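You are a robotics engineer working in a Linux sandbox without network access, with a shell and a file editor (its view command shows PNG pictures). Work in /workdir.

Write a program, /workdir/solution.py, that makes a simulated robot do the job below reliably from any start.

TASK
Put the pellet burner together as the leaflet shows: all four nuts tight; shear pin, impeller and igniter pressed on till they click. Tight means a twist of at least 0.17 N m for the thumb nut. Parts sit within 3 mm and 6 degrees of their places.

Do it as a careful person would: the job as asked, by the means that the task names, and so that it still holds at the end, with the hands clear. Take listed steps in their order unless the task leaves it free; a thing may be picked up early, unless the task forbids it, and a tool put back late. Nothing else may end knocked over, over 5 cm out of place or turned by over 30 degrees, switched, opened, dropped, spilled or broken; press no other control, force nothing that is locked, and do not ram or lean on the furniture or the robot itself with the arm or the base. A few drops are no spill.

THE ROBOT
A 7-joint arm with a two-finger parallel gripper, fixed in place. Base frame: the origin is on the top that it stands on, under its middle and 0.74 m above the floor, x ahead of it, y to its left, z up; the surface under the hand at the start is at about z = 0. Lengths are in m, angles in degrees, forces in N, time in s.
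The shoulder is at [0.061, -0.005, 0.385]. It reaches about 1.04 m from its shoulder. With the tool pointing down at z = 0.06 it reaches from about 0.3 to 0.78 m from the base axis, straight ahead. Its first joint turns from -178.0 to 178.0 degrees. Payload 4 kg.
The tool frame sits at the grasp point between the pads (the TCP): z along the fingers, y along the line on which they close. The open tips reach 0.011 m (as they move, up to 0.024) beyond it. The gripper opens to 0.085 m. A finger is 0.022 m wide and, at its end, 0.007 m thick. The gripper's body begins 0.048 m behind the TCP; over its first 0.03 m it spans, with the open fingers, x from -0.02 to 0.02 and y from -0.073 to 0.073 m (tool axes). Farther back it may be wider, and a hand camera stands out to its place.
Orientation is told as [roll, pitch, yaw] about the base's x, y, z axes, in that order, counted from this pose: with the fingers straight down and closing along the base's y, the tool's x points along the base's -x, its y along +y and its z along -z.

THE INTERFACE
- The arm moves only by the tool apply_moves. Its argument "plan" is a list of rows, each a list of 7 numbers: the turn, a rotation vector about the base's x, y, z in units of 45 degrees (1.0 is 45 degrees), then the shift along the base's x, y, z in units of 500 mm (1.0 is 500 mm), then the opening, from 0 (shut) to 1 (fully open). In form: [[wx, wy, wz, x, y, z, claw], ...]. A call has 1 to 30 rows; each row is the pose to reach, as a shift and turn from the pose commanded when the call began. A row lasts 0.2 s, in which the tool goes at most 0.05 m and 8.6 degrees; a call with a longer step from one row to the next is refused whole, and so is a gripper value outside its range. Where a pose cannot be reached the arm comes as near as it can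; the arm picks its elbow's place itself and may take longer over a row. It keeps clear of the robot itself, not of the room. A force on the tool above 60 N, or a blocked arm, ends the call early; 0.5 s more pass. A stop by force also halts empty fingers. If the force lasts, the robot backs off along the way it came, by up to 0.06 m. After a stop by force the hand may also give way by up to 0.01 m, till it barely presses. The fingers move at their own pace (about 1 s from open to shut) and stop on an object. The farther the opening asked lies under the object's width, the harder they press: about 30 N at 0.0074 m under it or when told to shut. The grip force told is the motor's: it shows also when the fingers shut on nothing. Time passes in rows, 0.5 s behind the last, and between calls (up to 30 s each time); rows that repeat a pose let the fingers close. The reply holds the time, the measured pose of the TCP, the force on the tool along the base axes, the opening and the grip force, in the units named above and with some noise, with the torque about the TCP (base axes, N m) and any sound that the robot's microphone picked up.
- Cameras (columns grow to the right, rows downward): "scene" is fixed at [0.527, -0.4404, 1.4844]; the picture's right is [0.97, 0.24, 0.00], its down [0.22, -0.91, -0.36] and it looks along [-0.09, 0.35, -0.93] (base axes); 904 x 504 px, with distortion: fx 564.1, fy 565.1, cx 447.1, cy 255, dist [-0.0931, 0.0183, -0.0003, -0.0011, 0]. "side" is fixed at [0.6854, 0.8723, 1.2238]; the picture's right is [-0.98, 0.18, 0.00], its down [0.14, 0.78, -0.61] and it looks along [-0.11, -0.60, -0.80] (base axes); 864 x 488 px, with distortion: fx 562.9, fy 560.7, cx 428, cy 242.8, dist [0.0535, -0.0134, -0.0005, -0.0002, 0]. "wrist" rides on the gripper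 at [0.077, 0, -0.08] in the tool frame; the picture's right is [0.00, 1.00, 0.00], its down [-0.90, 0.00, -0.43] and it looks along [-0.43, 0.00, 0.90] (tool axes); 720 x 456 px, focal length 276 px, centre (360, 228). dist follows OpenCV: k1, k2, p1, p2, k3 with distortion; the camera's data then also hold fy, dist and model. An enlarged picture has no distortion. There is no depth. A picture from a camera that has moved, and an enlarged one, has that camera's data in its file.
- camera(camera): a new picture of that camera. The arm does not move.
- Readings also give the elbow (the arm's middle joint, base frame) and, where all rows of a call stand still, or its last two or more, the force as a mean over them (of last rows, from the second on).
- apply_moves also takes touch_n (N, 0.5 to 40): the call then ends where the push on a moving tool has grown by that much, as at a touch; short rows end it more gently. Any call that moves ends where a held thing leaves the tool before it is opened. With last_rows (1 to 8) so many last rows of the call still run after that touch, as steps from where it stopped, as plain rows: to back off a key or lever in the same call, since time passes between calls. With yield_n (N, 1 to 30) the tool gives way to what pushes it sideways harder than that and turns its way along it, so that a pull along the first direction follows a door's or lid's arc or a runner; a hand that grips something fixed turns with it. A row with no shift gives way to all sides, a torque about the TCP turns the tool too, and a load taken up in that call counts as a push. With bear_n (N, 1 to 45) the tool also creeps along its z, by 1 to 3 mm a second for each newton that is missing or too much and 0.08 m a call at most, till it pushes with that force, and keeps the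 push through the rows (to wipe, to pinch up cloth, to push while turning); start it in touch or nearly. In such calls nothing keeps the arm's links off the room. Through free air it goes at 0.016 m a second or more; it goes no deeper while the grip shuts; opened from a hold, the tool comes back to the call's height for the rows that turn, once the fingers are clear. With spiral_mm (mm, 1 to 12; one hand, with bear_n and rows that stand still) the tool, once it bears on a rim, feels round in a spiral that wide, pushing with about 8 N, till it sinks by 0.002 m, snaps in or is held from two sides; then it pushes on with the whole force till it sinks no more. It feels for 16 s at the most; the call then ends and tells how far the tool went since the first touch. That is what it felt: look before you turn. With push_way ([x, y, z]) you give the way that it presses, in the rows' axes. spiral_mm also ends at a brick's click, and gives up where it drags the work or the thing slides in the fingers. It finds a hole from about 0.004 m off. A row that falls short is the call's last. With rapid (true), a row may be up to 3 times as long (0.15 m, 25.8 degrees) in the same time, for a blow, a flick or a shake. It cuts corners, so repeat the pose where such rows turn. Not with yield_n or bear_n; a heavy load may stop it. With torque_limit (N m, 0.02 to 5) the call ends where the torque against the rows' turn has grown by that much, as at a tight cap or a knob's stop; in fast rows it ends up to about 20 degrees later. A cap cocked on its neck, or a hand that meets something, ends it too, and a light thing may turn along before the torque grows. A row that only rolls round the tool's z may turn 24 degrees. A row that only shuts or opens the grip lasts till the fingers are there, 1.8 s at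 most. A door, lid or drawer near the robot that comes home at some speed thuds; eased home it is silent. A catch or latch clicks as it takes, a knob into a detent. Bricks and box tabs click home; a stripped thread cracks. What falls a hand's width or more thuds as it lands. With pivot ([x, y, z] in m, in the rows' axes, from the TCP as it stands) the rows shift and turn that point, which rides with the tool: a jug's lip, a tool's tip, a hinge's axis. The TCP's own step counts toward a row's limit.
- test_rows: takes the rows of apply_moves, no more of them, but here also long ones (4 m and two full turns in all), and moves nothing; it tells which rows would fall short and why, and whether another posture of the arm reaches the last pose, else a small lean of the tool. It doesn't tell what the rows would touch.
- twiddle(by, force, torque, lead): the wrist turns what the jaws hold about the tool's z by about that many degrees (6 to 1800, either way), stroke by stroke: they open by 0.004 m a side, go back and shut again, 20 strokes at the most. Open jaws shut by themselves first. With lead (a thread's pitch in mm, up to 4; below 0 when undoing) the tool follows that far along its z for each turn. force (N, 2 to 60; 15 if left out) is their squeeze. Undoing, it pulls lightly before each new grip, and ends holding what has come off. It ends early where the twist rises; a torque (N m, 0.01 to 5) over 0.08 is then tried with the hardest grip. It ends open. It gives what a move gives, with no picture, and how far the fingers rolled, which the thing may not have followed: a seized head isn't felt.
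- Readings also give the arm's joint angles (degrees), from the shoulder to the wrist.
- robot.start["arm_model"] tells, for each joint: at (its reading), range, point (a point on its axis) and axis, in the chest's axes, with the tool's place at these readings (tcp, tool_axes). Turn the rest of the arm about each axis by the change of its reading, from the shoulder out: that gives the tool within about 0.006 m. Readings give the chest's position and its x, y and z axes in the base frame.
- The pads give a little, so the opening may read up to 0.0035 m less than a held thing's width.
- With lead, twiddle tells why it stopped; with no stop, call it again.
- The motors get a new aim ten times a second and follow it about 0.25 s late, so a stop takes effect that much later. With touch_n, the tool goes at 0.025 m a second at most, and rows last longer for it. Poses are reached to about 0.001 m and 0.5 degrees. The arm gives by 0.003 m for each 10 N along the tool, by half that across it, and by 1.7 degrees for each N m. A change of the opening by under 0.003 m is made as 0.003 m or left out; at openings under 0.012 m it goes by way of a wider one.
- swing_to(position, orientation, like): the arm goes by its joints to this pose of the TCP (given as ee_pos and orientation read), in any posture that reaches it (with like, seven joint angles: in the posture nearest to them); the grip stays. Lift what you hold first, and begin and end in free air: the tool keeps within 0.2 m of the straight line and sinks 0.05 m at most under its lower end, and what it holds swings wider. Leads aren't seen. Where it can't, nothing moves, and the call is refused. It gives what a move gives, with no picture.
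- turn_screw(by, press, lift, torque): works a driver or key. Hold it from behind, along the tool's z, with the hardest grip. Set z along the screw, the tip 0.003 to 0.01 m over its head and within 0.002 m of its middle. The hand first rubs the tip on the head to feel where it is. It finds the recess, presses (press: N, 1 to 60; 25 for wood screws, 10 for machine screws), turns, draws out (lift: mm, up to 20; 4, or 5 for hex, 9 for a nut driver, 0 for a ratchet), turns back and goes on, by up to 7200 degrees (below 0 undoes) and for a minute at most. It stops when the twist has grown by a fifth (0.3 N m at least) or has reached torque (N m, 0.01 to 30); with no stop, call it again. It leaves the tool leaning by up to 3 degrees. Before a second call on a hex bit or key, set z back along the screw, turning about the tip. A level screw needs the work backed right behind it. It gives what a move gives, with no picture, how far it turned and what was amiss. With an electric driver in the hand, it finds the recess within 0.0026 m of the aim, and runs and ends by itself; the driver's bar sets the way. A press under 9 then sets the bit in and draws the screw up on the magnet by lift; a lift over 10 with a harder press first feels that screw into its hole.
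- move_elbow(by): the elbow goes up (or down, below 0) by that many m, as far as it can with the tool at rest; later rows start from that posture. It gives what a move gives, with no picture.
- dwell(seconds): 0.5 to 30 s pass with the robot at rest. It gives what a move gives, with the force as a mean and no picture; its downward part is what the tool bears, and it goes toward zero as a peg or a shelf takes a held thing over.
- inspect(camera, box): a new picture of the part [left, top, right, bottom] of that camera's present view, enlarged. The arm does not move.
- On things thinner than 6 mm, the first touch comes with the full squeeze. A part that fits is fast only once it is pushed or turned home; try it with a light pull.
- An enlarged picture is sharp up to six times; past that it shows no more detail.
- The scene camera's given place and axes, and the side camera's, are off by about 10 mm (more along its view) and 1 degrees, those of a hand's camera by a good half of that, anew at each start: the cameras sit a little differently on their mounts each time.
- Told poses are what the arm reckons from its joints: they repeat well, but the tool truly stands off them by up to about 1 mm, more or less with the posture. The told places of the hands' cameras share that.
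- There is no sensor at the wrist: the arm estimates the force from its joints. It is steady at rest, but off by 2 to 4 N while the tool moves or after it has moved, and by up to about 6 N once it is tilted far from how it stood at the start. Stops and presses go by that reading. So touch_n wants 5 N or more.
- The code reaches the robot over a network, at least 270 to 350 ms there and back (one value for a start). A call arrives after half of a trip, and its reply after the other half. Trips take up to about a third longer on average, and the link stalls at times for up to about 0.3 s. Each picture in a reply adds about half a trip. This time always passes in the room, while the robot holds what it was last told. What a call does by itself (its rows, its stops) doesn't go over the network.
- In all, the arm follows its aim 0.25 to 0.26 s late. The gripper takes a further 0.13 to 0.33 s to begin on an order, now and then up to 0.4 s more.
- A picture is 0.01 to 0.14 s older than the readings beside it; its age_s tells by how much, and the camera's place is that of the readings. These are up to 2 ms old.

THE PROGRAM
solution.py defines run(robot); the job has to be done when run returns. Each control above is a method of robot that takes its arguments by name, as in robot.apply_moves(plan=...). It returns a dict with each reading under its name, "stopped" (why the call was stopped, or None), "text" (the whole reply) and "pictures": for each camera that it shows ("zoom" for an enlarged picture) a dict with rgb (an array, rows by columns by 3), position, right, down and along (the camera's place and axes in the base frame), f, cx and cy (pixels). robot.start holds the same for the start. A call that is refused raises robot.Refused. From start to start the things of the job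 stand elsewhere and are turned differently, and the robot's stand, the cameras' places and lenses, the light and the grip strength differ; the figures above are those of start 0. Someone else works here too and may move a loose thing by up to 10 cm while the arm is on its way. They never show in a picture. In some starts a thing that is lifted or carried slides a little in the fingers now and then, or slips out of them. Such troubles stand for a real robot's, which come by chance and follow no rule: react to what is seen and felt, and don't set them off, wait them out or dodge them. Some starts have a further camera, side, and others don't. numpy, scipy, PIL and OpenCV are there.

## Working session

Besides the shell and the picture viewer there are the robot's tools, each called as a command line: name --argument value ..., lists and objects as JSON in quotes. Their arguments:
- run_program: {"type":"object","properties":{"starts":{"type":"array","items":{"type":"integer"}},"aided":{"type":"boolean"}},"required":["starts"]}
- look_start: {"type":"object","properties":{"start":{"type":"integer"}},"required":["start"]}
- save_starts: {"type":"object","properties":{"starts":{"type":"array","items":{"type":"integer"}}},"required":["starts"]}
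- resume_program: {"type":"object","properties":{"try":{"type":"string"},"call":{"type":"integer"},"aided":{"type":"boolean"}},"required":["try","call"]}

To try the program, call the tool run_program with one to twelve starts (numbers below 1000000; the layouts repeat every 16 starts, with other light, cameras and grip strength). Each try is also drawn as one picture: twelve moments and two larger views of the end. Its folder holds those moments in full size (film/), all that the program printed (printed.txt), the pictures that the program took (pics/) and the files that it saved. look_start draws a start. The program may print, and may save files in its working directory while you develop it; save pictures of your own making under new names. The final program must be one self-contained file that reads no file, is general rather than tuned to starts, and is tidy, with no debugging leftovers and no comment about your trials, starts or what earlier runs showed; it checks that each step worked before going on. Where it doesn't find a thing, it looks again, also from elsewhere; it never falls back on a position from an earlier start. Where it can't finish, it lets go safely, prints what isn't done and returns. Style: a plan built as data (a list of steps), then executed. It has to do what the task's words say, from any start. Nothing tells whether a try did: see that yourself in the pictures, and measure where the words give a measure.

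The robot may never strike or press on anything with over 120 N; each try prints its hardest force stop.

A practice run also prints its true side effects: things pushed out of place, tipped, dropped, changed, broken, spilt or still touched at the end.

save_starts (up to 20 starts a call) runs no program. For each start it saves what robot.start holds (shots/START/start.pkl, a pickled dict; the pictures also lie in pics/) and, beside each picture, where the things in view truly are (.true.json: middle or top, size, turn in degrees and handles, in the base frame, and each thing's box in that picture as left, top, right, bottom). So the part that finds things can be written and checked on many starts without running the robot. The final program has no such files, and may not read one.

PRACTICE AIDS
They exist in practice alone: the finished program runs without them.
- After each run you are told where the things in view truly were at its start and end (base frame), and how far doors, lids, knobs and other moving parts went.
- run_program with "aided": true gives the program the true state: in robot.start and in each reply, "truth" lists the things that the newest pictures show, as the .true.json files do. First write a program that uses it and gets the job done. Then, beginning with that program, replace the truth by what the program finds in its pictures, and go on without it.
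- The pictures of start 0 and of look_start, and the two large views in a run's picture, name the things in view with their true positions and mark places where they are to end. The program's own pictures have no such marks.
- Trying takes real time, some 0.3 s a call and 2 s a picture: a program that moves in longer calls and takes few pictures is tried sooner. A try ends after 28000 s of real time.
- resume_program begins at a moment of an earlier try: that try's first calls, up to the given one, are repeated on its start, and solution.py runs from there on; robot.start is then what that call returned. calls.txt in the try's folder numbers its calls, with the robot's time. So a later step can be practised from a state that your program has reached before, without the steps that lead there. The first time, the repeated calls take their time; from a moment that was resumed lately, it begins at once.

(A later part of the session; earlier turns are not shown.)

```bash
cd /workdir && cat src/d_vision.py src/d_w_search.py
```

```text
# ---------------------------------------------------------------- pictures and fitting

WRIST_CAMERA = pose([0.077, 0, -0.07935], np.array([[0, -0.90275, -0.43016], [1, 0, 0], [0, -0.43016, 0.90275]]))
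WRIST_F, WRIST_SIZE = 276.1, np.array([720.0, 456.0])


class Camera:
    """The wrist camera, whose true place is its told place moved by mount."""

    def __init__(self, told, mount, opening, f=WRIST_F, centre=WRIST_SIZE / 2, size=WRIST_SIZE):
        self.told, self.tool = told, told @ inverse(WRIST_CAMERA)
        self.f, self.centre, self.size = f, centre, size
        self.fingers = (finger_model(round(opening, 3)), self.tool)
        self.set_mount(mount)

    def set_mount(self, mount):
        self.camera = self.told @ mount
        self.eye = self.camera[:3, 3]

    def local(self, points):
        return (points - self.eye) @ self.camera[:3, :3]

    def project(self, points):
        q = self.local(points)
        return q[..., :2] / np.maximum(q[..., 2:], 1e-3) * self.f + self.centre

    def pixel(self, point):
        """The size of a pixel at this point."""
        return max(self.local(point)[2], 0.02) / self.f

    def inside(self, uv, margin=2):
        return np.all((uv > margin) & (uv < self.size - margin), axis=-1)

    def on_level(self, uv, z):
        rays = np.c_[(uv - self.centre) / self.f, np.ones(len(uv))] @ self.camera[:3, :3].T
        return self.eye + rays * ((z - self.eye[2]) / np.minimum(rays[:, 2:], -1e-3))

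    def sees(self, points, others=()):
        """Which points lie in the picture and behind neither the fingers nor the other (model, pose) pairs."""
        seen = self.inside(self.project(points))
        for (model, T), grow in [(self.fingers, 1 * MM)] + [(other, -0.25 * MM) for other in others]:
            back = inverse(T)
            eye, local = apply(back, self.eye), apply(back, points)
            ways = unit(local - eye)
            near = seen & (np.linalg.norm(np.cross(ways, model.middle - eye), axis=1) < model.radius + 2 * MM)
            if near.any():
                seen[near] = ~model.hides(eye, local[near], grow)
        return seen


class View(Camera):
    """A wrist picture."""

    def __init__(self, picture, mount, opening):
        axes = np.stack([picture['right'], picture['down'], picture['along']], 1)
        self.rgb = np.asarray(picture['rgb'])
        super().__init__(pose(picture['position'], Rotation.from_matrix(axes).as_matrix()), mount, opening, picture['f'],
                         np.array([picture['cx'], picture['cy']]), np.array(self.rgb.shape[1::-1]))
        self.fields, self.wiped = {}, np.zeros(self.rgb.shape[:2], bool)

    def log(self):
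        return cv2.GaussianBlur(np.log(self.rgb.astype(np.float32) + 20), (0, 0), 0.7)

    def slope(self, axis):
        return cv2.Sobel(self.log, cv2.CV_32F, 1 - axis, axis, scale=0.125)

    def grain(self):
        return float(np.median(np.linalg.norm(self.slope(0)[::3, ::3], axis=2))) + 0.002

    def directions(self):
        """At each pixel: the edge's direction as a doubled-angle vector, and how clear the edge is."""
        gx, gy = self.slope(0), self.slope(1)
        xx, yy, xy = (gx * gx).sum(2), (gy * gy).sum(2), (gx * gy).sum(2)
        return np.dstack([xx - yy, 2 * xy, xx + yy]) / (xx + yy + (3 * self.grain) ** 2)[..., None]

    def covered(self, things, margin=2):
        """A mask of the pixels that the (model, pose) pairs cover."""
        mask = np.zeros(self.rgb.shape[:2], np.uint8)
        for model, T in things:
            for solid in model.solids:
                corners = apply(T, solid.corners)
                if self.local(corners)[:, 2].max() > 0.02:
                    uv = np.clip(self.project(corners), -20000, 20000)
                    cv2.fillConvexPoly(mask, cv2.convexHull(np.int32(uv)), 1)
        return cv2.dilate(mask, np.ones((2 * margin + 1,) * 2, np.uint8)) > 0

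    def without(self, things):
        """The view without the edges that the (model, pose) pairs account for, so that nothing else is seen in these."""
        ways = np.float32(circle(1, n=8))
        likest, masks = (self.directions[..., :2] @ ways.T).argmax(2), np.zeros((len(ways), *self.wiped.shape), np.uint8)
        for model, T in things:
            points, normals = outline(model, T, self, 2 * MM, [other for other in things if other[0] is not model])
            for point, alike in zip(apply(T, points), doubled(normals) @ ways.T > 0.6):
                for k in np.flatnonzero(alike):
                    cv2.circle(masks[k], np.int32(self.project(point)).tolist(), round(2.5 * MM / self.pixel(point)), 1, -1)
        view = copy.copy(self)
        view.fields, view.wiped = {}, np.take_along_axis(masks, likest[None], 0)[0] > 0
        view.directions = self.directions * ~view.wiped[..., None]
        return view

    def field(self, blur):
        """The edges' directions, blurred over that many pixels and without those of the fingers."""
        blur = round(1.2 ** round(np.log(max(blur, 0.6)) / np.log(1.2)), 2)
        if blur not in self.fields:
            blurred = cv2.GaussianBlur(self.directions, (0, 0), blur)
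            self.fields[blur] = blurred[..., :2] / (0.6 * blurred[..., 2:] + 0.4) * ~self.covered([self.fingers])[..., None]
        return self.fields[blur]


def sample(image, u, v):
    return cv2.remap(image, np.float32(u - 0.5), np.float32(v - 0.5), cv2.INTER_LINEAR)


def mask_at(mask, uv):
    column, row = np.clip(uv, 0, np.array(mask.shape[::-1]) - 1).astype(int).T
    return mask[row, column]


def outline(model, T, view, gap, others=None):
    """Points (in the model's frame) every gap along the edges that the view shows, and the edges' normals in the
    picture.  With others None, only the model itself may hide them."""
    eye, e = apply(inverse(T), view.eye), model.edges
    first, second = (((eye - e[:, :3]) * e[:, k:k + 3]).sum(1) > 0 for k in (6, 9))
    e = e[np.where(e[:, 12] > 0, first != second, first | second)]
    along = e[:, 3:6] - e[:, :3]
    length = np.linalg.norm(np.cross(along, unit(eye - e[:, :3])), axis=1) + 1e-9
    ends = np.cumsum(length)
    marks = np.arange(gap / 2, ends[-1], gap)
    index = np.searchsorted(ends, marks)
    points = e[index, 3:6] - along[index] * ((ends[index] - marks) / length[index])[:, None]
    keep = ~model.hides(eye, points)
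    if others is not None:
        keep &= view.sees(apply(T, points), others)
    points, along = points[keep], unit(along[index][keep])
    way = unit(view.project(apply(T, points + 1e-4 * along)) - view.project(apply(T, points)))
    return points, np.c_[-way[:, 1], way[:, 0]]


def doubled(normals):
    return np.c_[normals[:, 0] ** 2 - normals[:, 1] ** 2, 2 * normals[:, 0] * normals[:, 1]]


def scan(model, T, shifts, view, blur, gap, others=None):
    """How well the model's edges match the picture at pose T moved by each of the shifts (1 is perfect)."""
    points, normals = outline(model, T, view, gap, others)
    if len(points) < 5:
        return np.zeros(len(shifts))
    q = np.float32(view.local(apply(T, points)))
    directions = view.field(blur / view.pixel(apply(T, model.middle)))
    wanted, scores = np.float32(doubled(normals) - doubled(normals).mean(0)).ravel(), []
    for part in np.array_split(np.float32(shifts @ view.camera[:3, :3]), len(shifts) // 2000 + 1):
        scale = view.f / np.maximum(q[:, 2] + part[:, 2:], 1e-3)
        u, v = ((q[:, k] + part[:, k:k + 1]) * scale + view.centre[k] for k in (0, 1))
        scores.append(sample(directions, u, v).reshape(len(part), -1) @ wanted / len(points))
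    return np.concatenate(scores)


def grid(*spans, step):
    """All points within plus or minus the spans."""
    axes = [np.arange(-int(span / step), int(span / step) + 1) * step for span in spans]
    return np.stack(np.meshgrid(*axes, indexing='ij'), -1).reshape(-1, len(spans))


def find_edges(view, uv, normals, reach):
    """Offset along each normal to the likeliest edge within reach pixels, and how clear that edge is."""
    steps = np.arange(-np.ceil(reach) - 1, np.ceil(reach) + 1.1, 0.5)
    across = np.c_[normals[:, 1], -normals[:, 0]]
    spots = uv[:, None] + normals[:, None] * steps[:, None]
    profile = sum(sample(view.log, *np.moveaxis(spots + k * across[:, None], 2, 0)) for k in (-1.5, 0, 1.5)) / 3
    slope = np.linalg.norm(profile[:, 2:] - profile[:, :-2], axis=2)
    before, here, after, steps = slope[:, :-2], slope[:, 1:-1], slope[:, 2:], steps[2:-2]
    merit = np.where((here >= before) & (here > after), np.sqrt(here) * np.exp(-1.4 * (steps / reach) ** 2), 0)
    best = (np.arange(len(uv)), merit.argmax(1))
    bend = np.minimum(before[best] - 2 * here[best] + after[best], -1e-9)
    clear = np.clip((here[best] - 1.5 * view.grain) / (8 * view.grain), 0, 1) * (merit[best] > 0)
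    return steps[best[1]] + np.clip(0.25 * (before[best] - after[best]) / bend, -0.5, 0.5), clear


def edge_misses(model, T, view, reach, others):
    """Edge points, the normals of their planes of sight, how far beside them the picture's edges lie, weights."""
    pixel = view.pixel(apply(T, model.middle))
    gap = max(3 * pixel, model.radius / 60)
    points, normals = outline(model, T, view, gap, others)
    if len(points) == 0:
        return np.zeros((0, 3)), np.zeros((0, 3)), np.zeros(0), np.zeros(0)
    points = apply(T, points)
    uv, depth = view.project(points), view.local(points)[:, 2]
    offset, clear = find_edges(view, uv, normals, max(reach / pixel, 1.8))
    lateral = np.c_[normals, -((uv - view.centre) / view.f * normals).sum(1)] @ view.camera[:3, :3].T
    noise = 0.15 * MM + 0.2 * depth / view.f
    return points, lateral, offset * depth / view.f, clear * gap / (5 * MM) / noise ** 2


def robust_solve(J, miss, weight, scale, stiffness, strain):
    """Least squares that disregards misses well beyond scale, with a spring on each unknown."""
    step = np.zeros(J.shape[1])
    for soft in (4, 2, 1, 1, 1):
        w = weight / (1 + ((miss - J @ step) / (soft * scale)) ** 2) ** 2
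        step = np.linalg.solve(J.T @ (J * w[:, None]) + np.diag(stiffness), J.T @ (w * miss) - stiffness * strain)
    return step


def spread(x, y, z, roll, pitch, yaw):
    """How far a fit may stray from its first guess: mm along and degrees about three axes."""
    return np.r_[np.array([x, y, z]) * MM, np.radians([roll, pitch, yaw])]


def refine(model, T, views, stray, reaches, others=(), axes=np.eye(3), guess=None, pivot=None):
    """Moves pose T until the model's edges lie on those of the views; stray tells how far from guess, in axes."""
    guess = T if guess is None else guess
    pivot = model.middle if pivot is None else pivot
    for reach in reaches:
        found = [edge_misses(model, T, view, reach * MM, others) for view in views]
        points, lateral, miss, weight = (np.concatenate(column) for column in zip(*found))
        centre = apply(T, pivot)
        J = np.hstack([lateral @ axes, np.cross(points - centre, lateral) @ axes])
        strain = np.r_[(centre - apply(guess, pivot)) @ axes, np.radians(turn_of(T @ inverse(guess))) @ axes]
        scale = max(0.4 * reach * MM, 0.7 * min(view.pixel(centre) for view in views))
        step = robust_solve(J, miss, weight, scale, 1 / stray ** 2, strain)
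        T = shifted(turned(T, np.degrees(axes @ step[3:]), centre), axes @ step[:3])
    return T


def match(model, T, views, others=()):
    """The share of the model's visible edges that the views bear out, and the share of them that is visible."""
    hits, moot, seen, whole = 0.0, 0, 0, 0
    for view in views:
        pixel = view.pixel(apply(T, model.middle))
        gap = max(2 * pixel, model.radius / 60)
        points, normals = outline(model, T, view, gap)
        shown = view.sees(apply(T, points), others)
        whole += len(points)
        if shown.any():
            uv, normals = view.project(apply(T, points[shown])), normals[shown]
            slack = max(0.35 * MM / pixel, 0.9)
            offset, clear = find_edges(view, uv, normals, 2.5 * slack)
            uv = uv + normals * offset[:, None]
            facing = (unit(sample(view.field(0.8), uv[:, :1], uv[:, 1:])[:, 0]) * doubled(normals)).sum(1)
            wiped = mask_at(view.wiped, uv)
            hits += (np.minimum(2 * clear, 1) * (facing > 0.75) * ~wiped * np.exp(-0.5 * (offset / slack) ** 2)).sum()
            moot, seen = moot + wiped.sum(), seen + shown.sum()
    return hits / max(seen - 0.7 * moot, 1), seen / max(whole, 1)


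def fit_chassis(view, guess, reach):
    """The chassis' pose in one view whose camera may be off, within about reach of the guess."""
    shifts = grid(reach, reach, reach, step=reach / 7)
    best = shifts[scan(CHASSIS, guess, shifts, view, reach / 10, 8 * MM, ()).argmax()]
    return refine(CHASSIS, shifted(guess, best), [view], spread(10, 10, 10, 1.5, 1.5, 2), (6, 5, 4, 3, 2, 1.5, 1, 1))


def find_chassis(view):
    """The likeliest pose of the chassis in a view from high above, and how well it matches."""
    below = view.on_level(view.centre[None], DECK * MM)[0]
    shifts = grid(0.6, 0.6, 0, step=0.01)
    shifts = shifts[view.inside(view.project(below + shifts), 20)]
    trials = []
    for yaw in range(0, 360, 3):
        scores = scan(CHASSIS, pose(below, yaw=yaw), shifts, view, 5 * MM, 22 * MM)
        trials.append((scores.max(), pose(below + shifts[scores.argmax()], yaw=yaw)))
    trials.sort(key=lambda trial: -trial[0])
    places = [T @ pose(yaw=half) for _, T in trials[:12] for half in (0, 180)]
    fits = [refine(CHASSIS, T, [view], spread(20, 20, 15, 0.7, 0.7, 5), (14, 10, 7, 5, 3, 3)) for T in places]
    return max(((T, np.prod(np.power(match(CHASSIS, T, [view]), [1, 0.3]))) for T in fits), key=lambda fit: fit[1])


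def calibrate(views, fits):
    """The level chassis' pose and the camera's offset from its told place that explain the chassis' fits best."""
    marks = grid(0.16, 0.08, 0, step=0.04)
    shown = [view.inside(view.project(apply(T, marks))) for view, T in zip(views, fits)]
    seen = [view.local(apply(T, marks[keep])) for view, T, keep in zip(views, fits, shown)]

    def unpack(x):
        return pose([x[0], x[1], DECK * MM], yaw=x[2]), pose(x[3:6], turn(x[6:9]))

    def misses(x):
        chassis, mount = unpack(x)
        rows = [x[3:6] / 0.02, x[6:9] / 2]
        for view, keep, q in zip(views, shown, seen):
            p = apply(inverse(view.told @ mount) @ chassis, marks[keep])
            rows.append(((p[:, :2] / p[:, 2:] - q[:, :2] / q[:, 2:]) / 0.004).ravel())
        return np.concatenate(rows)

    return unpack(least_squares(misses, np.r_[fits[0][:2, 3], yaw_of(fits[0]), np.zeros(6)], x_scale='jac',
                                loss='soft_l1', f_scale=0.5).x)
# ---------------------------------------------------------------- finding things on the table

HUES = {'table': (0, 0), 'grey': (-0.145, 0.13), 'yellow': (0, -0.46), 'red': (0.8, 0.06), 'blue': (-0.57, 0.53),
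        'wood': (0.12, -0.16)}


def colour_masks(view, table):
    """A mask for each colour name, in which glare counts too; table holds points that mostly show the bare table."""
    smooth = cv2.GaussianBlur(np.log(view.rgb.astype(np.float32) + 12), (0, 0), 1.5)
    uv = view.project(table)
    smooth -= np.median(sample(smooth, uv[:, :1], uv[:, 1:])[:, 0], 0)
    light, hue = smooth[..., 1], smooth[..., ::2] - smooth[..., 1:2]
    nearest = np.argmin([np.linalg.norm(hue - np.float32(value), axis=2) for value in HUES.values()], 0)
    masks = {name: nearest == k for k, name in enumerate(HUES)}
    masks['grey'] |= masks['table'] & (np.abs(light) > 0.9)
    masks['dark'], masks['white'] = masks['grey'] & (light < -0.3), masks['grey'] & (light > 0.1)
    masks['steel'] = masks['grey'] & (light > -0.8)
    masks['orange'] = masks['red'] | masks['yellow'] | masks['wood']
    glare = cv2.dilate(np.uint8(view.rgb[..., :2].min(2) > 245), np.ones((3, 3), np.uint8)) > 0
    return {name: mask | glare for name, mask in masks.items()}


def colour_match(model, T, view, masks, others):
    """The share of the model's coloured faces that has the right colour in the view."""
    eye = apply(inverse(T), view.eye)
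    points = model.low + (model.high - model.low) * np.random.default_rng(0).random((400, 3))
    entry = model.entry(eye, points)
    shown = np.isfinite(entry.min(1)) & view.sees(apply(T, points), others)
    colours = np.array([solid.colour or '' for solid in model.solids])[entry.argmin(1)][shown]
    uv = view.project(apply(T, points[shown]))
    right = sum(mask_at(masks[colour], uv[colours == colour]).sum() for colour in set(colours) - {''})
    return right / max((colours != '').sum(), 1)


def search(kind, model, rest, view, masks, spots, others):
    """Likely poses, with their scores, of a part that lies like rest with its middle over one of the spots."""
    middle = apply(rest, model.middle)
    grown = cv2.morphologyEx(np.uint8(masks[kind.colour]), cv2.MORPH_OPEN, np.ones((3, 3), np.uint8))
    grown = cv2.morphologyEx(grown, cv2.MORPH_CLOSE, np.ones((35, 35), np.uint8))
    grown = cv2.dilate(grown, np.ones((7 + 6 * (tilt_of(rest) > 1),) * 2, np.uint8)) > 0
    spots = spots[mask_at(grown, view.project(spots + middle[2] * UP))]
    cells = np.unique(np.floor(spots / [0.08, 0.08, 0.05]), axis=0, return_inverse=True)[1]
    yaws = np.arange(0, max(kind.period, 1) if abs(rest[2, 2]) > 0.99 else 360, min(15, 0.42 / model.radius))
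    trials = []
    for cell in set(cells):
        here = spots[cells == cell]
        centre, best = here.mean(0), []
        for yaw in yaws:
            T = pose(centre, yaw=yaw) @ shifted(rest, -middle * [1, 1, 0])
            end_on = kind.rolls and abs(T[:3, 0] @ unit(view.eye - centre)) > 0.8
            if not end_on:
                scores = scan(model, T, here - centre, view, 1.6 * MM, model.radius / 10)
                best.append((scores.max(), shifted(T, here[scores.argmax()] - centre)))
        trials += sorted(best, key=lambda trial: -trial[0])[:3]
    found = []
    for _, T in sorted(trials, key=lambda trial: -trial[0])[:6 + 3 * kind.count]:
        perched = apply(T, model.wire)[:, 2].min() > DECK * MM / 2 or (kind.rolls and tilt_of(rest) > 1)
        T = refine(model, T, [view], spread(5, 5, *((4, 4, 4) if perched else (1, 0.5, 0.5)), 8), (4, 3, 2, 2), others)
        hit, seen = match(model, T, [view], others)
        found.append((hit / kind.usual * min(1, seen / 0.75) * colour_match(model, T, view, masks, others) ** 0.5, T))
    return found


def find_leaflet(chassis, views):
    """It stands behind the fan's side of the chassis and faces it."""
    shifts = grid(0.25, 0.07, 0, step=0.005) @ chassis[:3, :3].T
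    sheet, trials = apply(chassis @ at_mm(0, 240, -DECK), LEAFLET.wire), []
    views = sorted(views, key=lambda view: -view.sees(sheet, [(BASE, np.eye(4))]).sum())[:2]
    for yaw in range(-12, 13, 2):
        T = chassis @ at_mm(0, 240, -DECK) @ pose(yaw=yaw)
        scores = sum(scan(LEAFLET, T, shifts, view, 3 * MM, 8 * MM) for view in views)
        trials.append((scores.max(), shifted(T, shifts[scores.argmax()])))
    T = max(trials, key=lambda trial: trial[0])[1]
    return refine(LEAFLET, T, views, spread(10, 10, 0.1, 0.01, 0.01, 3), (8, 6, 4, 3))
```

```bash
cd /workdir && cat src/e_arm.py src/g_hand.py
```

```text
# ---------------------------------------------------------------- the arm

FINGERS_DOWN = np.diag([-1.0, 1.0, -1.0])
FULL_OPENING = 0.085
WRIST_LENGTH, UPPER_ARM, FOREARM, ARM_RADIUS = 0.3095, 0.4208, 0.3144, 0.055
NEAREST, FARTHEST = 0.244, 0.731      # from the shoulder to the wrist


class Trouble(Exception):
    """Something did not go as meant; the step is taken up anew."""


def steep(room):
    """A cost that rises as room shrinks from 1 to 0, so that plans keep some of it for what comes out differently."""
    return 8 * max(0.0, 1 - room) if room > 0 else np.inf


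class Kinematics:
    """The arm with its elbow up."""

    def __init__(self, start):
        model, chest = start['arm_model'], np.array(start['chest position'])
        self.at = np.array(model['at'])
        self.points, self.axes = np.array(model['point']) + chest, unit(model['axis'])
        self.tool = pose(np.array(model['tcp']) + chest, Rotation.from_matrix(np.array(model['tool_axes']).T).as_matrix())
        self.shoulder = np.r_[self.points[0, :2], self.points[1, 2]]

    def forward(self, joints):
        """The tool's pose, and a point on each joint's axis with its direction."""
        R, t, points, axes = np.eye(3), np.zeros(3), np.zeros((7, 3)), np.zeros((7, 3))
        for j in range(7):
            points[j], axes[j] = R @ self.points[j] + t, R @ self.axes[j]
            R = R @ turn(self.axes[j] * (joints[j] - self.at[j]))
            t = points[j] - R @ self.points[j]
        return pose(t, R) @ self.tool, points, axes

    def bearing(self, point):
        return np.degrees(np.arctan2(point[1] - self.shoulder[1], point[0] - self.shoulder[0]))

    def stretch(self, T):
        """Distance from the shoulder to the wrist."""
        return np.linalg.norm(T[:3, 3] - WRIST_LENGTH * T[:3, 2] - self.shoulder)

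    def posture(self, T):
        """Joint angles for this tool pose, or for the nearest one within reach; the joints' ranges are not heeded."""
        wrist = T[:3, 3] - WRIST_LENGTH * T[:3, 2]
        a, b, d = UPPER_ARM, FOREARM, np.clip(self.stretch(T), 0.2, 0.73)
        lean = np.arccos(unit(wrist - self.shoulder)[2]) - np.arccos((a * a + d * d - b * b) / (2 * a * d))
        elbow = np.pi - np.arccos((a * a + b * b - d * d) / (2 * a * b))
        joints = np.array([self.bearing(wrist), np.degrees(lean), 0, np.degrees(elbow), 0, 0, 0])
        M = self.forward(joints)[0][:3, :3].T @ T[:3, :3]
        joints[4:] = -np.degrees([np.arctan2(-M[1, 2], -M[0, 2]), -np.arccos(np.clip(M[2, 2], -1, 1)),
                                  np.arctan2(-M[2, 1], M[2, 0])])
        return joints

    def strain(self, T):
        """How near this tool pose takes the arm to its limits: 0 at ease, inf beyond them."""
        d = self.stretch(T)
        if not NEAREST < d < FARTHEST:
            return np.inf
        q = np.abs(self.posture(T))
        rooms = [(d - NEAREST) / 0.006, (FARTHEST - d) / 0.005, (150 - q[0]) / 3, (100 - q[4]) / 4, (q[5] - 3) / 2,
                 (113 - q[5]) / 3, (170 - q[6]) / 5]
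        excess = [(0.2635 - d) / 0.01, (d - 0.697) / 0.018, (q[4] - 45) / 40, (13 - q[5]) / 6, (q[6] - 115) / 32]
        return steep(min(rooms)) + q[6] / 400 + (np.maximum(excess, 0) ** 2).sum()

    def lift_strain(self, T):
        """The strain at this pose and on the way straight up from it."""
        below = self.shoulder[2] - (T[2, 3] - WRIST_LENGTH * T[2, 2])
        return max(self.strain(T), self.strain(shifted(T, np.clip(below, 0, 0.1) * UP)))

    def way(self, A, B):
        """Tool poses from A to B as all joints turn evenly."""
        first, last = self.posture(A), self.posture(B)
        count = int(np.abs((last - first) / [3, 3, 3, 3, 8, 8, 12]).max()) + 2
        return [A, *(self.forward(joints)[0] for joints in np.linspace(first, last, count)[1:-1]), B]

    def within_reach(self, T):
        """The pose moved in or out until the arm reaches it."""
        outward = heading(self.bearing(T[:3, 3] - WRIST_LENGTH * T[:3, 2]))
        for _ in range(40):
            d = self.stretch(T)
            T = shifted(T, outward * 0.005 * (int(d < NEAREST + 0.004) - int(d > FARTHEST - 0.004)))
        return T


def hand_pose(place, camera_side, lean=0.0):
    """The tool at place, fingers down, its camera on the side of that heading, the fingers leaning towards it."""
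    return pose(place, turn([0, 0, camera_side + 180]) @ turn([0, lean, 0]) @ FINGERS_DOWN)


def between(A, B, share):
    return pose(A[:3, 3] + share * (B[:3, 3] - A[:3, 3]), turn(share * turn_of(B @ inverse(A))) @ A[:3, :3])


def strides(path, step, angle):
    """Poses along a path, evenly spaced so that no stride is longer than step or angle."""
    costs = [max(apart(A, B) / step, angle_between(A, B) / angle, 1e-6) for A, B in zip(path, path[1:])]
    ends = np.cumsum(costs)
    marks = np.linspace(0, ends[-1], int(np.ceil(ends[-1])) + 1)[1:]
    legs = np.minimum(np.searchsorted(ends, marks), len(costs) - 1)
    return [between(path[k], path[k + 1], 1 - (ends[k] - mark) / costs[k]) for k, mark in zip(legs, marks)]


class Arm:
    """Moves and readings, in the frame of the wrist camera's told poses."""

    def __init__(self, robot):
        self.robot, self.kinematics = robot, Kinematics(robot.start)
        self.mount, self.offset, self.opening = np.eye(4), np.zeros(3), robot.start['grip_width']
        self.told = ''
        self.note(robot.start)

    def note(self, reply):
        rotation = Rotation.from_euler('xyz', reply['orientation'], degrees=True).as_matrix() @ FINGERS_DOWN
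        self.aim = self.tool = pose(np.array(reply['ee_pos']) + self.offset, rotation)
        self.reply, self.stopped, self.joints = reply, reply['stopped'], np.array(reply['joint angles'])
        self.width, self.force = reply['grip_width'], np.array(reply['force'])
        self.told += reply['text'].lower()
        return reply

    def was_told(self, *words):
        """Whether a reply has held one of these words since told was last emptied."""
        return any(word in self.told for word in words)

    def call(self, control, **arguments):
        try:
            return self.note(getattr(self.robot, control)(**arguments))
        except self.robot.Refused as refusal:
            raise Trouble(f'{control} was refused: {refusal}')

    def send(self, poses, **options):
        """One call through these poses.  The commanded pose is not told, so it is kept track of as aim."""
        share = float(np.clip(self.opening / FULL_OPENING, 0, 1))
        turns = [turn_of(T @ inverse(self.aim)) for T in poses]
        rows = [[*map(float, w / 45), *map(float, (T[:3, 3] - self.aim[:3, 3]) / 0.5), share] for w, T in zip(turns, poses)]
        reply, goal = self.call('apply_moves', plan=rows, **options), poses[-1]
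        arrived = apart(self.tool, goal) < 3 * MM and angle_between(self.tool, goal) < 3
        if 'out of reach' in reply['text'] and not arrived:
            self.stopped = 'the pose is out of reach'
        elif not self.stopped and np.linalg.norm(self.force) > 5:
            self.aim = goal
        elif not self.stopped and arrived:
            self.aim = between(goal, self.tool, 0.25)

    def follow(self, path, step=0.045, angle=8.0, **options):
        """Goes along the poses of a path; False if the move was stopped."""
        poses = strides([self.aim, *path], step, angle)
        while poses:
            turned = [angle_between(self.aim, T) > 160 for T in poses[:30]]
            count = turned.index(True) if any(turned) else len(turned)
            self.send(poses[:count], **options)
            if self.stopped:
                return False
            poses = strides([self.aim, *poses[count:]], step * 1.05, angle * 1.05) if poses[count:] else []
        return True

    def go(self, path, **options):
        if not self.follow(path, **options):
            raise Trouble(f'a move was stopped: {self.stopped}')

    def swing(self, T, splits=2):
        """Goes by the joints, into the posture with the elbow up; where that is refused, in shorter stages."""
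        angles = Rotation.from_matrix(T[:3, :3] @ FINGERS_DOWN).as_euler('xyz', degrees=True)
        try:
            self.note(self.robot.swing_to(position=(T[:3, 3] - self.offset).tolist(), orientation=angles.tolist(),
                                          like=self.kinematics.posture(T).tolist()))
        except self.robot.Refused:
            way = self.kinematics.way(self.aim, T)
            if splits and len(way) > 3:
                self.swing(way[len(way) // 2], splits - 1)
                self.swing(T, splits - 1)
            else:
                self.follow(way[1:])
        if self.stopped:
            raise Trouble(f'a swing was stopped: {self.stopped}')

    def grip(self, opening):
        self.opening, aim = opening, self.aim
        self.send([aim])
        self.aim = self.aim if self.stopped else aim

    def view(self, picture):
        view = View(picture, self.mount, self.width)
        change = 0.3 * (view.tool[:3, 3] - self.tool[:3, 3])
        self.offset, self.tool, self.aim = self.offset + change, shifted(self.tool, change), shifted(self.aim, change)
        return view

    def enlarged(self, low, high):
        return self.robot.inspect(camera='wrist', box=[float(v) for v in (*low, *high)])['pictures']['zoom']

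    def look(self, points=None, margin=0.0):
        """A wrist picture, enlarged round the given points if there are any."""
        if points is not None:
            camera = Camera(self.tool @ WRIST_CAMERA, self.mount, self.width)
            uv, room = camera.project(points), margin / np.maximum(camera.local(points)[:, 2:], 0.02) * WRIST_F
            low, high = np.clip((uv - room).min(0), 0, WRIST_SIZE), np.clip((uv + room).max(0), 0, WRIST_SIZE)
            half = WRIST_SIZE / min(5.0, (WRIST_SIZE / np.maximum(high - low, 1)).min()) / 2
            if half[0] < 0.43 * WRIST_SIZE[0]:
                middle = np.clip((low + high) / 2, half, WRIST_SIZE - half)
                return self.view(self.enlarged(middle - half, middle + half))
        return self.view(self.robot.camera(camera='wrist')['pictures']['wrist'])

    def panorama(self):
        """The whole wrist picture at twice its size, put together from four enlargements."""
        half = WRIST_SIZE / 2
        tiles = [[self.enlarged(half * (x, y), half * (x + 1, y + 1)) for x in (0, 1)] for y in (0, 1)]
        return self.view({**tiles[0][0], 'rgb': np.vstack([np.hstack([tile['rgb'] for tile in row]) for row in tiles])})
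# ---------------------------------------------------------------- moving among the things

LOOSE_HEIGHT = 0.105     # no loose thing is taller
TRAVEL_ROOM = 0.02
SNAG = 16.0              # N by which a lift may grow heavier


def raised(T, height):
    return shifted(T, max(0.0, height - T[2, 3]) * UP)


class Hand(Arm):
    """The arm with the bench round it and the thing that it carries (load, at in_hand in the tool's frame)."""

    def __init__(self, robot):
        self.bench = self.load = self.in_hand = self.load_width = self.goal = None
        super().__init__(robot)

    def note(self, reply):
        super().note(reply)
        if self.load:
            self.load.pose = self.tool @ self.in_hand
        return reply

    def holds(self):
        return self.reply['grip_force'] > 5 and -5 * MM < self.width - self.load_width < 9 * MM

    def hold(self):
        return Hold(None, inverse(self.in_hand), self.load_width)

    def room(self, tool):
        """How far the arm, the hand and its load stay from everything else with the tool there."""
        bench, load = self.bench, self.load
        gaps = [bench.hand_gap(tool, self.width, [load], TRAVEL_ROOM), bench.arm_gap(tool)]
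        if load:
            gaps.append(gap(bounds(load.kind.model), tool @ self.in_hand, bench.obstacles([load]), TRAVEL_ROOM))
        return min(gaps)

    def hang(self, tool):
        """How far the hand and its load reach below the tool point."""
        points = (hand_boxes(self.width) * MM)[:, CORNER_PICKS].reshape(-1, 3)
        if self.load:
            points = np.vstack([points, apply(self.in_hand, self.load.kind.model.corners)])
        return -(points @ tool[2, :3]).min()

    def route(self, goal):
        """The lowest way that passes over everything: poses to rise through, to swing through and to come down through."""
        kinematics, routes = self.kinematics, []
        lowest = LOOSE_HEIGHT + max(self.hang(self.aim), self.hang(goal))
        heights = lowest + np.array([0, 0.03, 0.06, 0.09, 0.13, 0.17, 0.22, 0.28])
        for outward, height in itertools.product((0, -0.12, 0.1, -0.25), heights):
            tops = [kinematics.within_reach(raised(T, height)) for T in (self.aim, goal)]
            ends = [kinematics.within_reach(shifted(T, outward * heading(kinematics.bearing(T[:3, 3])))) for T in tops]
            way = kinematics.way(*ends)
            aside = [T for top, end in zip(tops, ends) if outward for T in strides([end, top], 0.03, 90)]
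            rooms = [self.room(T) for T in way + aside]
            least = min(rooms)
            if outward or min(T[2, 3] - self.hang(T) for T in way) < LOOSE_HEIGHT - 0.015:
                least = min(least, TRAVEL_ROOM / 2)
            legs = int(abs(kinematics.posture(way[-1])[0] - kinematics.posture(way[0])[0]) / 65) + 1
            swings = [way[k] for k in np.linspace(0, len(way) - 1, legs + 1).astype(int)[1:]]
            routes.append((least + np.mean(rooms) / 8, least, [tops[0], ends[0]], swings, tops[1]))
            if least >= (TRAVEL_ROOM / 2 if outward else TRAVEL_ROOM):
                break
        _, least, *legs = max(routes, key=lambda route: route[0])
        if least < min(3 * MM, self.room(self.aim), self.room(goal)) - MM:
            raise Trouble('there is no free way')
        return legs

    def travel(self, goal, **options):
        """Goes up, over and down to the goal; the options hold for the way down."""
        self.goal = goal
        if np.linalg.norm((goal - self.aim)[:2, 3]) > 0.02 or angle_between(goal, self.aim) > 12:
            rise, swings, top = self.route(goal)
            if apart(rise[-1], self.aim) > 2 * MM:
                self.go([raised(self.aim, min(rise[0][2, 3], self.aim[2, 3] + 0.06)), *rise])
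            for T in swings:
                self.swing(T)
            if apart(self.aim, goal) > 0.04:
                self.go([top, raised(goal, min(top[2, 3], goal[2, 3] + 0.035))])
        self.go([goal], **options)

    def lift_off(self):
        """Lifts the load clear of where it lies; from under the robot's plate it is drawn out sideways.
        False if it is caught on something."""
        if self.room(self.aim) >= TRAVEL_ROOM:
            return True
        rises, model = [z * UP for z in np.arange(0.008, 0.11, 0.015)], self.load.kind.model
        path = [shifted(self.aim, rises[3])]

        def room(aside):
            poses = [shifted(self.aim, aside + rise) for rise in rises]
            reached = np.isfinite(self.kinematics.strain(poses[0]))
            return min(map(self.room, poses[1:])) + self.room(poses[0]) + self.room(between(self.aim, poses[0], 0.6)) + reached

        if min(gap(bounds(model), shifted(self.load.pose, rise), [(BASE, np.eye(4))], 0.01) for rise in rises) < 5 * MM:
            aside = max((length * heading(angle) for length in (0.03, 0.06) for angle in range(0, 360, 30)), key=room)
            path = [shifted(self.aim, shift) for shift in (rises[0], rises[0] + aside, rises[3] + aside)]
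        return self.follow(path, step=0.005, touch_n=SNAG)

    def settle(self, T):
        """Takes out what the tool stands beside T."""
        for _ in range(3):
            miss = (T[:3, 3] - self.tool[:3, 3]) * [1, 1, 0]
            if np.linalg.norm(miss) > 0.4 * MM:
                self.go([shifted(self.aim, 0.55 * miss)])

    def go_to_look(self, T):
        """Goes there and opens the empty fingers, so that they hide little."""
        self.travel(T)
        if self.opening < FULL_OPENING - MM and self.bench.hand_gap(self.aim, FULL_OPENING) > 5 * MM and not self.load:
            self.grip(FULL_OPENING)

    def viewpoint(self, place, distance, points, attempt=0):
        """A free tool pose whose camera looks at place from about that far and sees as many of the points as can be.
        The first attempt looks straight down, the others at a slant and from other sides."""
        options, bearing = [], self.kinematics.bearing(place)
        best_side, best_lean = ((0, 25.5), (60, 0), (-60, 0), (0, -15))[attempt % 4]
        for side, lean, extra in itertools.product(range(-90, 91, 30), (40, 25.5, 12, 0, -15, -30), (0, 0.06, 0.13)):
            T = hand_pose([0, 0, 0], bearing + side, lean)
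            camera = T @ WRIST_CAMERA
            wanted = shifted(T, place - (distance + extra) * camera[:3, 2] - camera[:3, 3])
            T = self.kinematics.within_reach(raised(wanted, LOOSE_HEIGHT + 0.03))
            cost = abs(side - best_side) / 90 + abs(lean - best_lean) / 30 + (extra + apart(T, wanted)) / 0.05
            repeated = attempt > 0 and apart(T, self.aim) < 0.06
            options.append((cost + 3 * repeated + self.kinematics.strain(T) + self.bench.doubt(T), T))

        def hidden(T):
            camera = Camera(T @ WRIST_CAMERA, self.mount, FULL_OPENING)
            seen = camera.sees(points[::len(points) // 150 + 1], self.bench.furniture())
            return 8 * (1 - seen.mean()) if self.room(T) >= TRAVEL_ROOM else np.inf, None

        best = cheapest(options, hidden)
        if best is None:
            raise Trouble('there is nowhere to look from')
        return best[1]
```

```bash
cd /workdir && cat src/f_bench.py
```

```text
# ---------------------------------------------------------------- what is where, and what the arm would touch

@dataclass(eq=False)
class Thing:
    kind: Kind
    pose: np.ndarray
    score: float = 1.0
    seated: np.ndarray = None      # its pose on the chassis once it is fitted

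    @property
    def body(self):
        return self.kind.model, self.pose

    @property
    def middle(self):
        return apply(self.pose, self.kind.model.middle)

    @property
    def corners(self):
        return apply(self.pose, self.kind.model.wire)

    @property
    def stands(self):
        """Whether it is the right way up on the table or on its wooden rest."""
        return (self.kind.rolls or tilt_of(self.pose) < 8) and self.corners[:, 2].min() < 0.02


CORNER_PICKS = np.array(list(itertools.product((0, 1), (2, 3), (4, 5))))


def gap(boxes, frame, bodies, most):
    """The least distance, up to most, from boxes (rows of x0, x1, y0, y1, z0, z1 in frame) to (model, pose) pairs."""
    low, high = boxes[:, 0::2], boxes[:, 1::2]
    outer_low, outer_high = low.min(0) - most, high.max(0) + most
    corners, back = boxes[:, CORNER_PICKS].reshape(-1, 3), inverse(frame)
    for model, T in bodies:
        M = back @ T
        middle = apply(M, model.middle)
        if np.linalg.norm(middle - np.clip(middle, outer_low, outer_high)) > model.radius:
            continue
        most = min(most, model.distance(apply(inverse(M), corners)).min())
        points = apply(M, model.wire)
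        points = points[np.all((points > outer_low) & (points < outer_high), axis=1)][:, None]
        if len(points):
            over = np.maximum(low - points, points - high)
            most = min(most, (np.linalg.norm(np.maximum(over, 0), axis=2) + np.minimum(over.max(2), 0)).min())
    return most


def clearance(points, bodies):
    """Roughly how far each point lies from the nearest of the (model, pose) pairs."""
    return np.min([model.distance(apply(inverse(T), points)) for model, T in bodies], 0)


def bounds(model):
    return np.stack([model.wire.min(0), model.wire.max(0)], 1).reshape(1, 6)


class Bench:
    def __init__(self, kinematics, chassis):
        self.kinematics, self.leaflet, self.things = kinematics, None, []
        self.chassis = self.surveyed = chassis     # as last seen from close by, and as seen from all round
        self.failures = []         # tool poses at which the present step has gone wrong

    def named(self, name, fitted=False):
        return [thing for thing in self.things if thing.kind.name == name and (thing.seated is not None) == fitted]

    @property
    def table(self):
        return shifted(self.chassis, -self.chassis[2, 3] * UP)

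    def loose(self):
        return [thing for thing in self.things if thing.seated is None]

    def fitted(self):
        return [thing for thing in self.things if thing.seated is not None]

    def place_chassis(self, T):
        """Takes a new sighting of the chassis, unless it is farther off than the arm ever errs."""
        if np.all(abs((T - self.surveyed)[:3, 3]) < np.array([3, 3, 1.7]) * MM) and angle_between(T, self.surveyed) < 0.5:
            self.chassis = T
            for thing in self.fitted():
                thing.pose = T @ thing.seated

    def furniture(self):
        return [(CHASSIS, self.chassis), (BASE, np.eye(4))] + [(LEAFLET, self.leaflet)] * (self.leaflet is not None)

    def bodies(self, but=()):
        return self.furniture() + [thing.body for thing in self.things if thing not in but]

    def burner(self, but=()):
        """The chassis and what is on it."""
        on_it = [thing for thing in self.things if thing not in but and self.over_chassis(thing.middle[None])[0]]
        return [(CHASSIS, self.chassis)] + [thing.body for thing in on_it]

    def obstacles(self, but=()):
        handles = [(MUG_HANDLE, mug.pose) for mug in self.named('mug')]
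        return self.bodies(but) + handles + [(ROOM, self.table)]

    def spots(self, step):
        """Places on the table within the arm's reach."""
        spots = apply(self.table, grid(0.64, 0.43, 0, step=step) + [0, 0.012, 0])
        return spots[np.linalg.norm(spots - self.kinematics.shoulder, axis=1) < 1.08]

    def over_chassis(self, points, margin=MM):
        return CHASSIS.distance(apply(inverse(self.chassis), points) * [1, 1, 0]) <= margin

    def open_spots(self, step):
        """Points just over the table or the chassis where a thing could lie."""
        spots = self.spots(step) + 0.015 * UP
        spots[self.over_chassis(spots)] += (DECK + 25) * MM * UP
        return spots[clearance(spots, self.furniture()) > 0.015]

    def perches(self, height):
        """Places at that height over the chassis where a thing could lie on it or on what it bears."""
        spots = apply(self.chassis, grid(0.18, 0.097, 0, step=0.004) + height * UP)
        return spots[clearance(spots, self.burner()) < 0.016]

    def doubt(self, tool):
        """What speaks against coming once more as the hand came when something went wrong."""
        return sum(1.0 for T in self.failures if apart(T, tool) < 0.13 and np.trace(T[:3, :3].T @ tool[:3, :3]) > 2.96)

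    def hand_gap(self, tool, opening, but=(), most=0.008):
        return gap(hand_boxes(opening) * MM, tool, self.obstacles(but), most)

    def arm_gap(self, tool):
        """How far the upper arm and the forearm stay from what is tall."""
        joints = self.kinematics.forward(self.kinematics.posture(tool))[1]
        points = dotted(joints[[1, 3]], joints[[3, 5]], 0.02)
        tall = [(ROOM, self.table), (MAST, np.eye(4))] + self.furniture()[2:]
        return clearance(points, tall).min() - ARM_RADIUS


# ---------------------------------------------------------------- choosing a hold

LEANS = np.unique(np.outer([1, -1], [0, 2, 5, 8, 12, 16, *range(20, 60, 5), *range(60, 181, 10)]))
PAD_HALF_WIDTH = 11.0
STROKE_PLAY = 0.009  # by which the fingers open between two strokes on a nut
STROKE_STEP = 15     # degrees between the poses of a stroke
STEEPEST = 0.56      # cosine of the farthest that the fingers may lean from straight down


@dataclass
class Hold:
    """The tool's pose in a part's frame before and after the pads shut, and the width of the part there."""
    coming: np.ndarray
    tool: np.ndarray
    width: float
    cost: float = 0.0


def tool_tilt(T):
    return 180 - tilt_of(T)


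def pad_places(grip, lean, height, down):
    """How far aside and how deep (mm) the pads may go, their tips above the ground.  Their corners stay within the
    grip's depth; a hand that leans far may also go past it."""
    aside, sine, cosine = np.array([0, -4, 4, -7, 7, -9, 9]), np.sin(np.radians(lean)), np.cos(np.radians(lean))
    needed, corner = grip.span * abs(sine), PAD_HALF_WIDTH * abs(sine) + aside * sine
    free = height - PAD_HALF_WIDTH * abs(down[0]) + aside * down[0] - abs(down[1]) * (grip.width / 2 + 12)
    free = np.minimum(free / down[2], max(grip.depth, needed))
    within = np.minimum(free, (max(grip.depth, needed) - corner) / max(abs(cosine), 0.1))
    within[within * abs(cosine) + corner < needed - 1] = 0
    for depth in (within,) if abs(lean) <= 45 or grip.span else (within, free) if abs(lean) <= 90 else (free,):
        best = np.argmax(np.minimum(depth, 5) + 0.2 * depth - 0.25 * abs(aside))
        if depth[best] > 0.8:
            yield aside[best], depth[best]


def possible_holds(thing, rolled):
    """The holds that come square on to the thing, or those that come rolled."""
    ground, holds = thing.corners[:, 2].min(), []
    for grip in thing.kind.grips:
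        rolls = [roll for roll in range(-grip.roll, grip.roll + 1, 6) if bool(roll) == rolled]
        for frame, side, slide, roll in itertools.product(grip.frames, grip.headings, grip.slides, rolls):
            centre, leaning = (grip.centre + slide * heading(side + 90)) * MM, turn(roll * heading(side + 90))
            upward = (thing.pose @ frame)[2, :3] @ leaning
            height = (apply(thing.pose @ frame, centre)[2] - ground) / MM - 1.9
            for lean in LEANS[abs(LEANS) <= grip.lean] if abs(upward @ heading(side)) < 0.75 else ():
                square_on = hand_pose(centre, side + 90, lean)[:3, :3]
                down = -upward @ square_on
                for aside, depth in pad_places(grip, lean, height, down) if down[2] > STEEPEST else ():
                    reach = pose([-aside * MM, 0, depth * MM - tip_reach(grip.width * MM)])
                    coming, tool = (frame @ pose(centre, R) @ reach for R in (leaning @ square_on, square_on))
                    cost = (min(abs(lean), 180 - abs(lean)) + tool_tilt(thing.pose @ coming)) / 24 + abs(roll) / 6
                    holds.append(Hold(coming, tool, grip.width * MM, grip.cost + cost + abs(slide) / 25 + abs(aside) / 40))
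    return holds


def backed(tool, distance):
    return shifted(tool, -distance * tool[:3, 2])


def hover_over(thing, tool):
    """The tool drawn back along its fingers until it has the thing in full view."""
    reach = (thing.corners - tool[:3, 3]) @ tool[:3, 2]
    return backed(tool, max(0.06, 0.045 - reach.min()))


def pads_only(thing, hold, margin=0.8 * MM):
    """Whether the hand touches the thing with nothing but its pads."""
    return gap(hand_boxes(hold.width + 3 * MM) * MM, thing.pose @ hold.tool, [thing.body], MM) >= margin - MM


def pick_cost(bench, thing, hold, margin=0.8 * MM):
    """What speaks against taking the thing with this hold, and the opening to come with."""
    tool = thing.pose @ hold.coming
    hover = hover_over(thing, tool)
    cost = max(map(bench.kinematics.lift_strain, (tool, hover))) + bench.doubt(tool)
    if np.isfinite(cost) and bench.arm_gap(tool) > 0.01 and pads_only(thing, hold, margin):
        for extra, play in enumerate((7, 4.5, 2.5, 1.2)):
            opening = min(hold.width + 2 * (play + angle_between(hold.coming, hold.tool) * hold.width * 5) * MM, FULL_OPENING)
            least = bench.hand_gap(tool, opening, [thing])
            if least > margin and gap(hand_boxes(opening) * MM, tool, [thing.body], MM) > margin - 0.3 * MM:
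                way = min(bench.hand_gap(between(tool, hover, share), opening, [thing]) for share in (0.25, 0.5, 0.75, 1))
                if way > margin + max(3.2 - 1.5 * extra, 0) * MM:
                    return cost + (0, 0.7, 2.5, 8)[extra] + max(0, 5 - way / MM) / 4, opening
    return np.inf, None


def set_cost(bench, thing, tool, width):
    """What speaks against letting go of the thing with the tool there, and the opening for it."""
    kinematics, coming = bench.kinematics, [shifted(tool, height * UP) for height in (0, 0.012, 0.03, 0.06)]
    cost = max(kinematics.lift_strain(tool), kinematics.strain(backed(tool, 0.045)), kinematics.strain(coming[-1]))
    if np.isinf(cost) or bench.arm_gap(tool) < 0.01:
        return np.inf, None
    cost += bench.doubt(tool)
    down, best = min(bench.hand_gap(T, width, [thing]) for T in coming), (np.inf, None)
    for extra, play in enumerate((5, 2.5) if down > -MM else ()):
        if cost + 0.7 * extra < best[0]:
            opening = min(width + 2 * play * MM, FULL_OPENING)
            least = min(down, *(bench.hand_gap(backed(tool, back), opening, [thing]) for back in (0, 0.015, 0.04))) / MM
            total = cost + 0.7 * extra + max(0, 4 - least) ** 2 / 7 + steep((least + 1) / 2)
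            best = (total, opening) if total < best[0] else best
    return best


def cheapest(options, further_cost, best=None):
    """Of (cost, option) pairs, the (cost, option, detail) that is cheapest with its further cost, unless best is."""
    for cost, option in sorted(options, key=lambda pair: pair[0]):
        if best and cost >= best[0]:
            break
        more, detail = further_cost(option)
        if cost + more < (best[0] if best else np.inf):
            best = (cost + more, option, detail)
    return best


def falls_back(kind, T, tip):
    """Whether a part that is tipped by this rotation vector from lying like T would fall back when it is let go."""
    for share in (0.5, 1):
        points = (kind.model.wire - np.array(kind.balance) * MM) @ (turn(share * tip) @ T[:3, :3]).T
        foot = points[points[:, 2].argmin()]
        if foot @ unit(np.cross(tip, UP)) < -0.2 * foot[2]:
            return False
    return True


def best_rest(kind, hold):
    """How a part that is held so is best let go on the table, to lie as nearly upright as can be: the cost, the pose in
    which it is let go, and the pose in which it comes to lie."""
    hand = apply(hold.tool, (hand_boxes(hold.width + 0.01) * MM)[:, CORNER_PICKS].reshape(-1, 3))
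    options = []
    for rest in kind.rests:
        lying = min((rest @ symmetry for symmetry in kind.symmetries), key=lambda T: tool_tilt(T @ hold.tool))
        lying = shifted(lying, -apply(lying, kind.model.middle) * [1, 1, 0])
        for short in {max(0.0, tool_tilt(lying @ hold.tool) - lean) for lean in (50, 42, 35, 28)}:
            tip = short * unit(np.cross(UP, (lying @ hold.tool)[:3, 2]))
            if short < 3 or (short < 65 and falls_back(kind, lying, tip)):
                T = turned(lying, tip, apply(lying, kind.model.middle))
                T = shifted(T, -apply(T, kind.model.wire)[:, 2].min() * UP)
                fall = max(0.0, 1.0 - apply(T, hand)[:, 2].min() / MM)
                if fall < 15:
                    cost = tilt_of(rest) / 5 + tool_tilt(T @ hold.tool) / 12 + short / 4 + fall
                    options.append((cost, shifted(T, fall * MM * UP), lying))
    return min(options, key=lambda option: option[0], default=(np.inf, None, None))


def crowding(bench, thing, spots):
    """What speaks against having the thing at each of these spots of the table."""
    free = clearance(spots + 0.004 * UP, bench.obstacles([thing])[:-1])
    edge = np.min([0.65, 0.42] - np.abs(apply(inverse(bench.chassis), spots)[:, :2]), axis=1)
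    radius = np.linalg.norm((spots - bench.kinematics.shoulder)[:, :2], axis=1)
    return np.abs(radius - 0.48) / 0.15 + np.maximum(thing.kind.model.radius + 0.07 - np.minimum(free, edge - 0.04), 0) / 0.02


def free_round(bench, thing, T):
    """How far the thing, at pose T, would be from everything but the table."""
    return gap(bounds(thing.kind.model), shifted(T, 2 * MM * UP), bench.obstacles([thing])[:-1], 0.02)


def parking_place(bench, thing, hold, rest, lying, next_holds):
    """A pose like rest on the table, clear of everything and in easy reach, from where the thing can be taken with one
    of the next holds once it has come to lie; and the opening to let go with."""
    spots = bench.spots(0.03)
    costs = crowding(bench, thing, spots) + np.linalg.norm(spots - thing.middle, axis=1)
    options = [(costs[k], pose(spots[k], yaw=yaw) @ rest) for k in np.argsort(costs)[:80:2] for yaw in range(0, 360, 30)]

    def cost_of(T):
        cost, opening = set_cost(bench, thing, T @ hold.tool, hold.width)
        if np.isinf(cost) or free_round(bench, thing, T) < 0.015:
            return np.inf, None
        thing.pose = T @ inverse(rest) @ lying
        again = np.clip(np.sort([pick_cost(bench, thing, other)[0] for other in next_holds] or [0])[:3] - 1.5, 0, 8)
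        cramped = 1 - bench.hand_gap(backed(T @ hold.tool, 0.06), opening, [thing], 0.03) / 0.03
        return cost + 2 * cramped + 0.75 * again[0] + 0.25 * again[-1], opening

    best = cheapest(options, cost_of)
    if best is None:
        raise Trouble(f'there is no room to lay the {thing.kind.name} down')
    return best[1:]


# ---------------------------------------------------------------- working with the finger tips

def fingertip_poses(bench, point):
    """Poses of the shut hand with the lowest edge of its tips at the point, and what speaks against each."""
    bearing = bench.kinematics.bearing(point)
    for side, lean in itertools.product(range(-120, 121, 30), (0, -6, -12, -20, -30, 12, 25)):
        tool = hand_pose(point, bearing + side, lean) @ pose([np.sign(lean) * PAD_HALF_WIDTH * MM, 0, -tip_reach(0)])
        yield abs(lean) / 10 + bench.kinematics.lift_strain(tool) + bench.doubt(tool), tool


def grip_strain(bench, thing, T, hold):
    """Roughly what would speak against taking the thing with this hold if it lay at pose T."""
    tool = T @ hold.coming
    strain = max(map(bench.kinematics.lift_strain, (tool, backed(tool, 0.07))))
    return strain if np.isfinite(strain) and bench.hand_gap(tool, hold.width + 0.008, [thing]) > MM else np.inf


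def best_push(bench, thing, holds):
    """The tool's pose at the start of a push that takes the thing to a freer place, if possible one where it can be
    taken with one of the holds, and the shift of that push."""
    options, low = [], thing.corners[:, 2].min()
    for angle, length in itertools.product(range(0, 360, 20), (0.035, 0.07, 0.12)):
        way = heading(angle)
        gaps = [free_round(bench, thing, shifted(thing.pose, share * length * way)) for share in (0.25, 0.5, 0.75, 1)]
        if min(gaps) > 0 and gaps[-1] > 5 * MM:
            behind = thing.middle + (((thing.corners - thing.middle) @ way).min() - 0.018) * way
            crowded = crowding(bench, thing, (thing.middle + length * way)[None] * [1, 1, 0])[0]
            there = shifted(thing.pose, length * way)
            crowded += min([12, *(grip_strain(bench, thing, there, hold) for hold in holds)]) + length / 0.1
            for cost, tool in fingertip_poses(bench, np.r_[behind[:2], low + 4 * MM]):
                options.append((crowded + cost / 2, (tool, (length + 0.006) * way)))

    def cost_of(option):
        tool, shift = option
        coming = min(bench.hand_gap(backed(tool, distance), 0) for distance in (0, 0.02, 0.04, 0.08))
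        clear = coming > 2 * MM and min(bench.hand_gap(shifted(tool, share * shift), 0, [thing]) for share in (0.5, 1)) > 2 * MM
        return bench.kinematics.strain(shifted(tool, shift)) if clear and bench.arm_gap(tool) > 0.01 else np.inf, None

    best = cheapest(options, cost_of)
    if best is None:
        raise Trouble(f'the {thing.kind.name} can be neither held nor pushed')
    return best[1]


def best_stroke(bench, nut):
    """The poses of the tool along the longest clockwise stroke that it can give the nut."""
    grip = nut.kind.grips[0]
    head, best = apply(nut.pose, np.array(grip.centre) * MM), (0, None)
    for lean, side in itertools.product(range(0, 30, 4), (0, -30, 30, -60, 60)):
        reach = pose([0, 0, 6 * MM - tip_reach(grip.width * MM)])
        arc = [hand_pose(head, bench.kinematics.bearing(head) + side + angle, -lean) @ reach
               for angle in range(75, -76, -STROKE_STEP)]
        if 10 - lean / 4 > best[0]:
            free = [max(map(bench.kinematics.strain, (T, backed(T, 0.03)))) < 2.5
                    and bench.hand_gap(shifted(T, -7 * MM * UP), grip.width * MM + STROKE_PLAY, [nut]) > 2 * MM for T in arc]
            for good, run in itertools.groupby(zip(free, arc), key=lambda pair: pair[0]):
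                poses = [T for _, T in run]
                if good and len(poses) > 2 and len(poses) - 1 - lean / 4 > best[0]:
                    best = (len(poses) - 1 - lean / 4, poses[:len(poses) - 1 + len(poses) % 2])
    if best[1] is None:
        raise Trouble('there is no room to turn the nut')
    return best[1]
```

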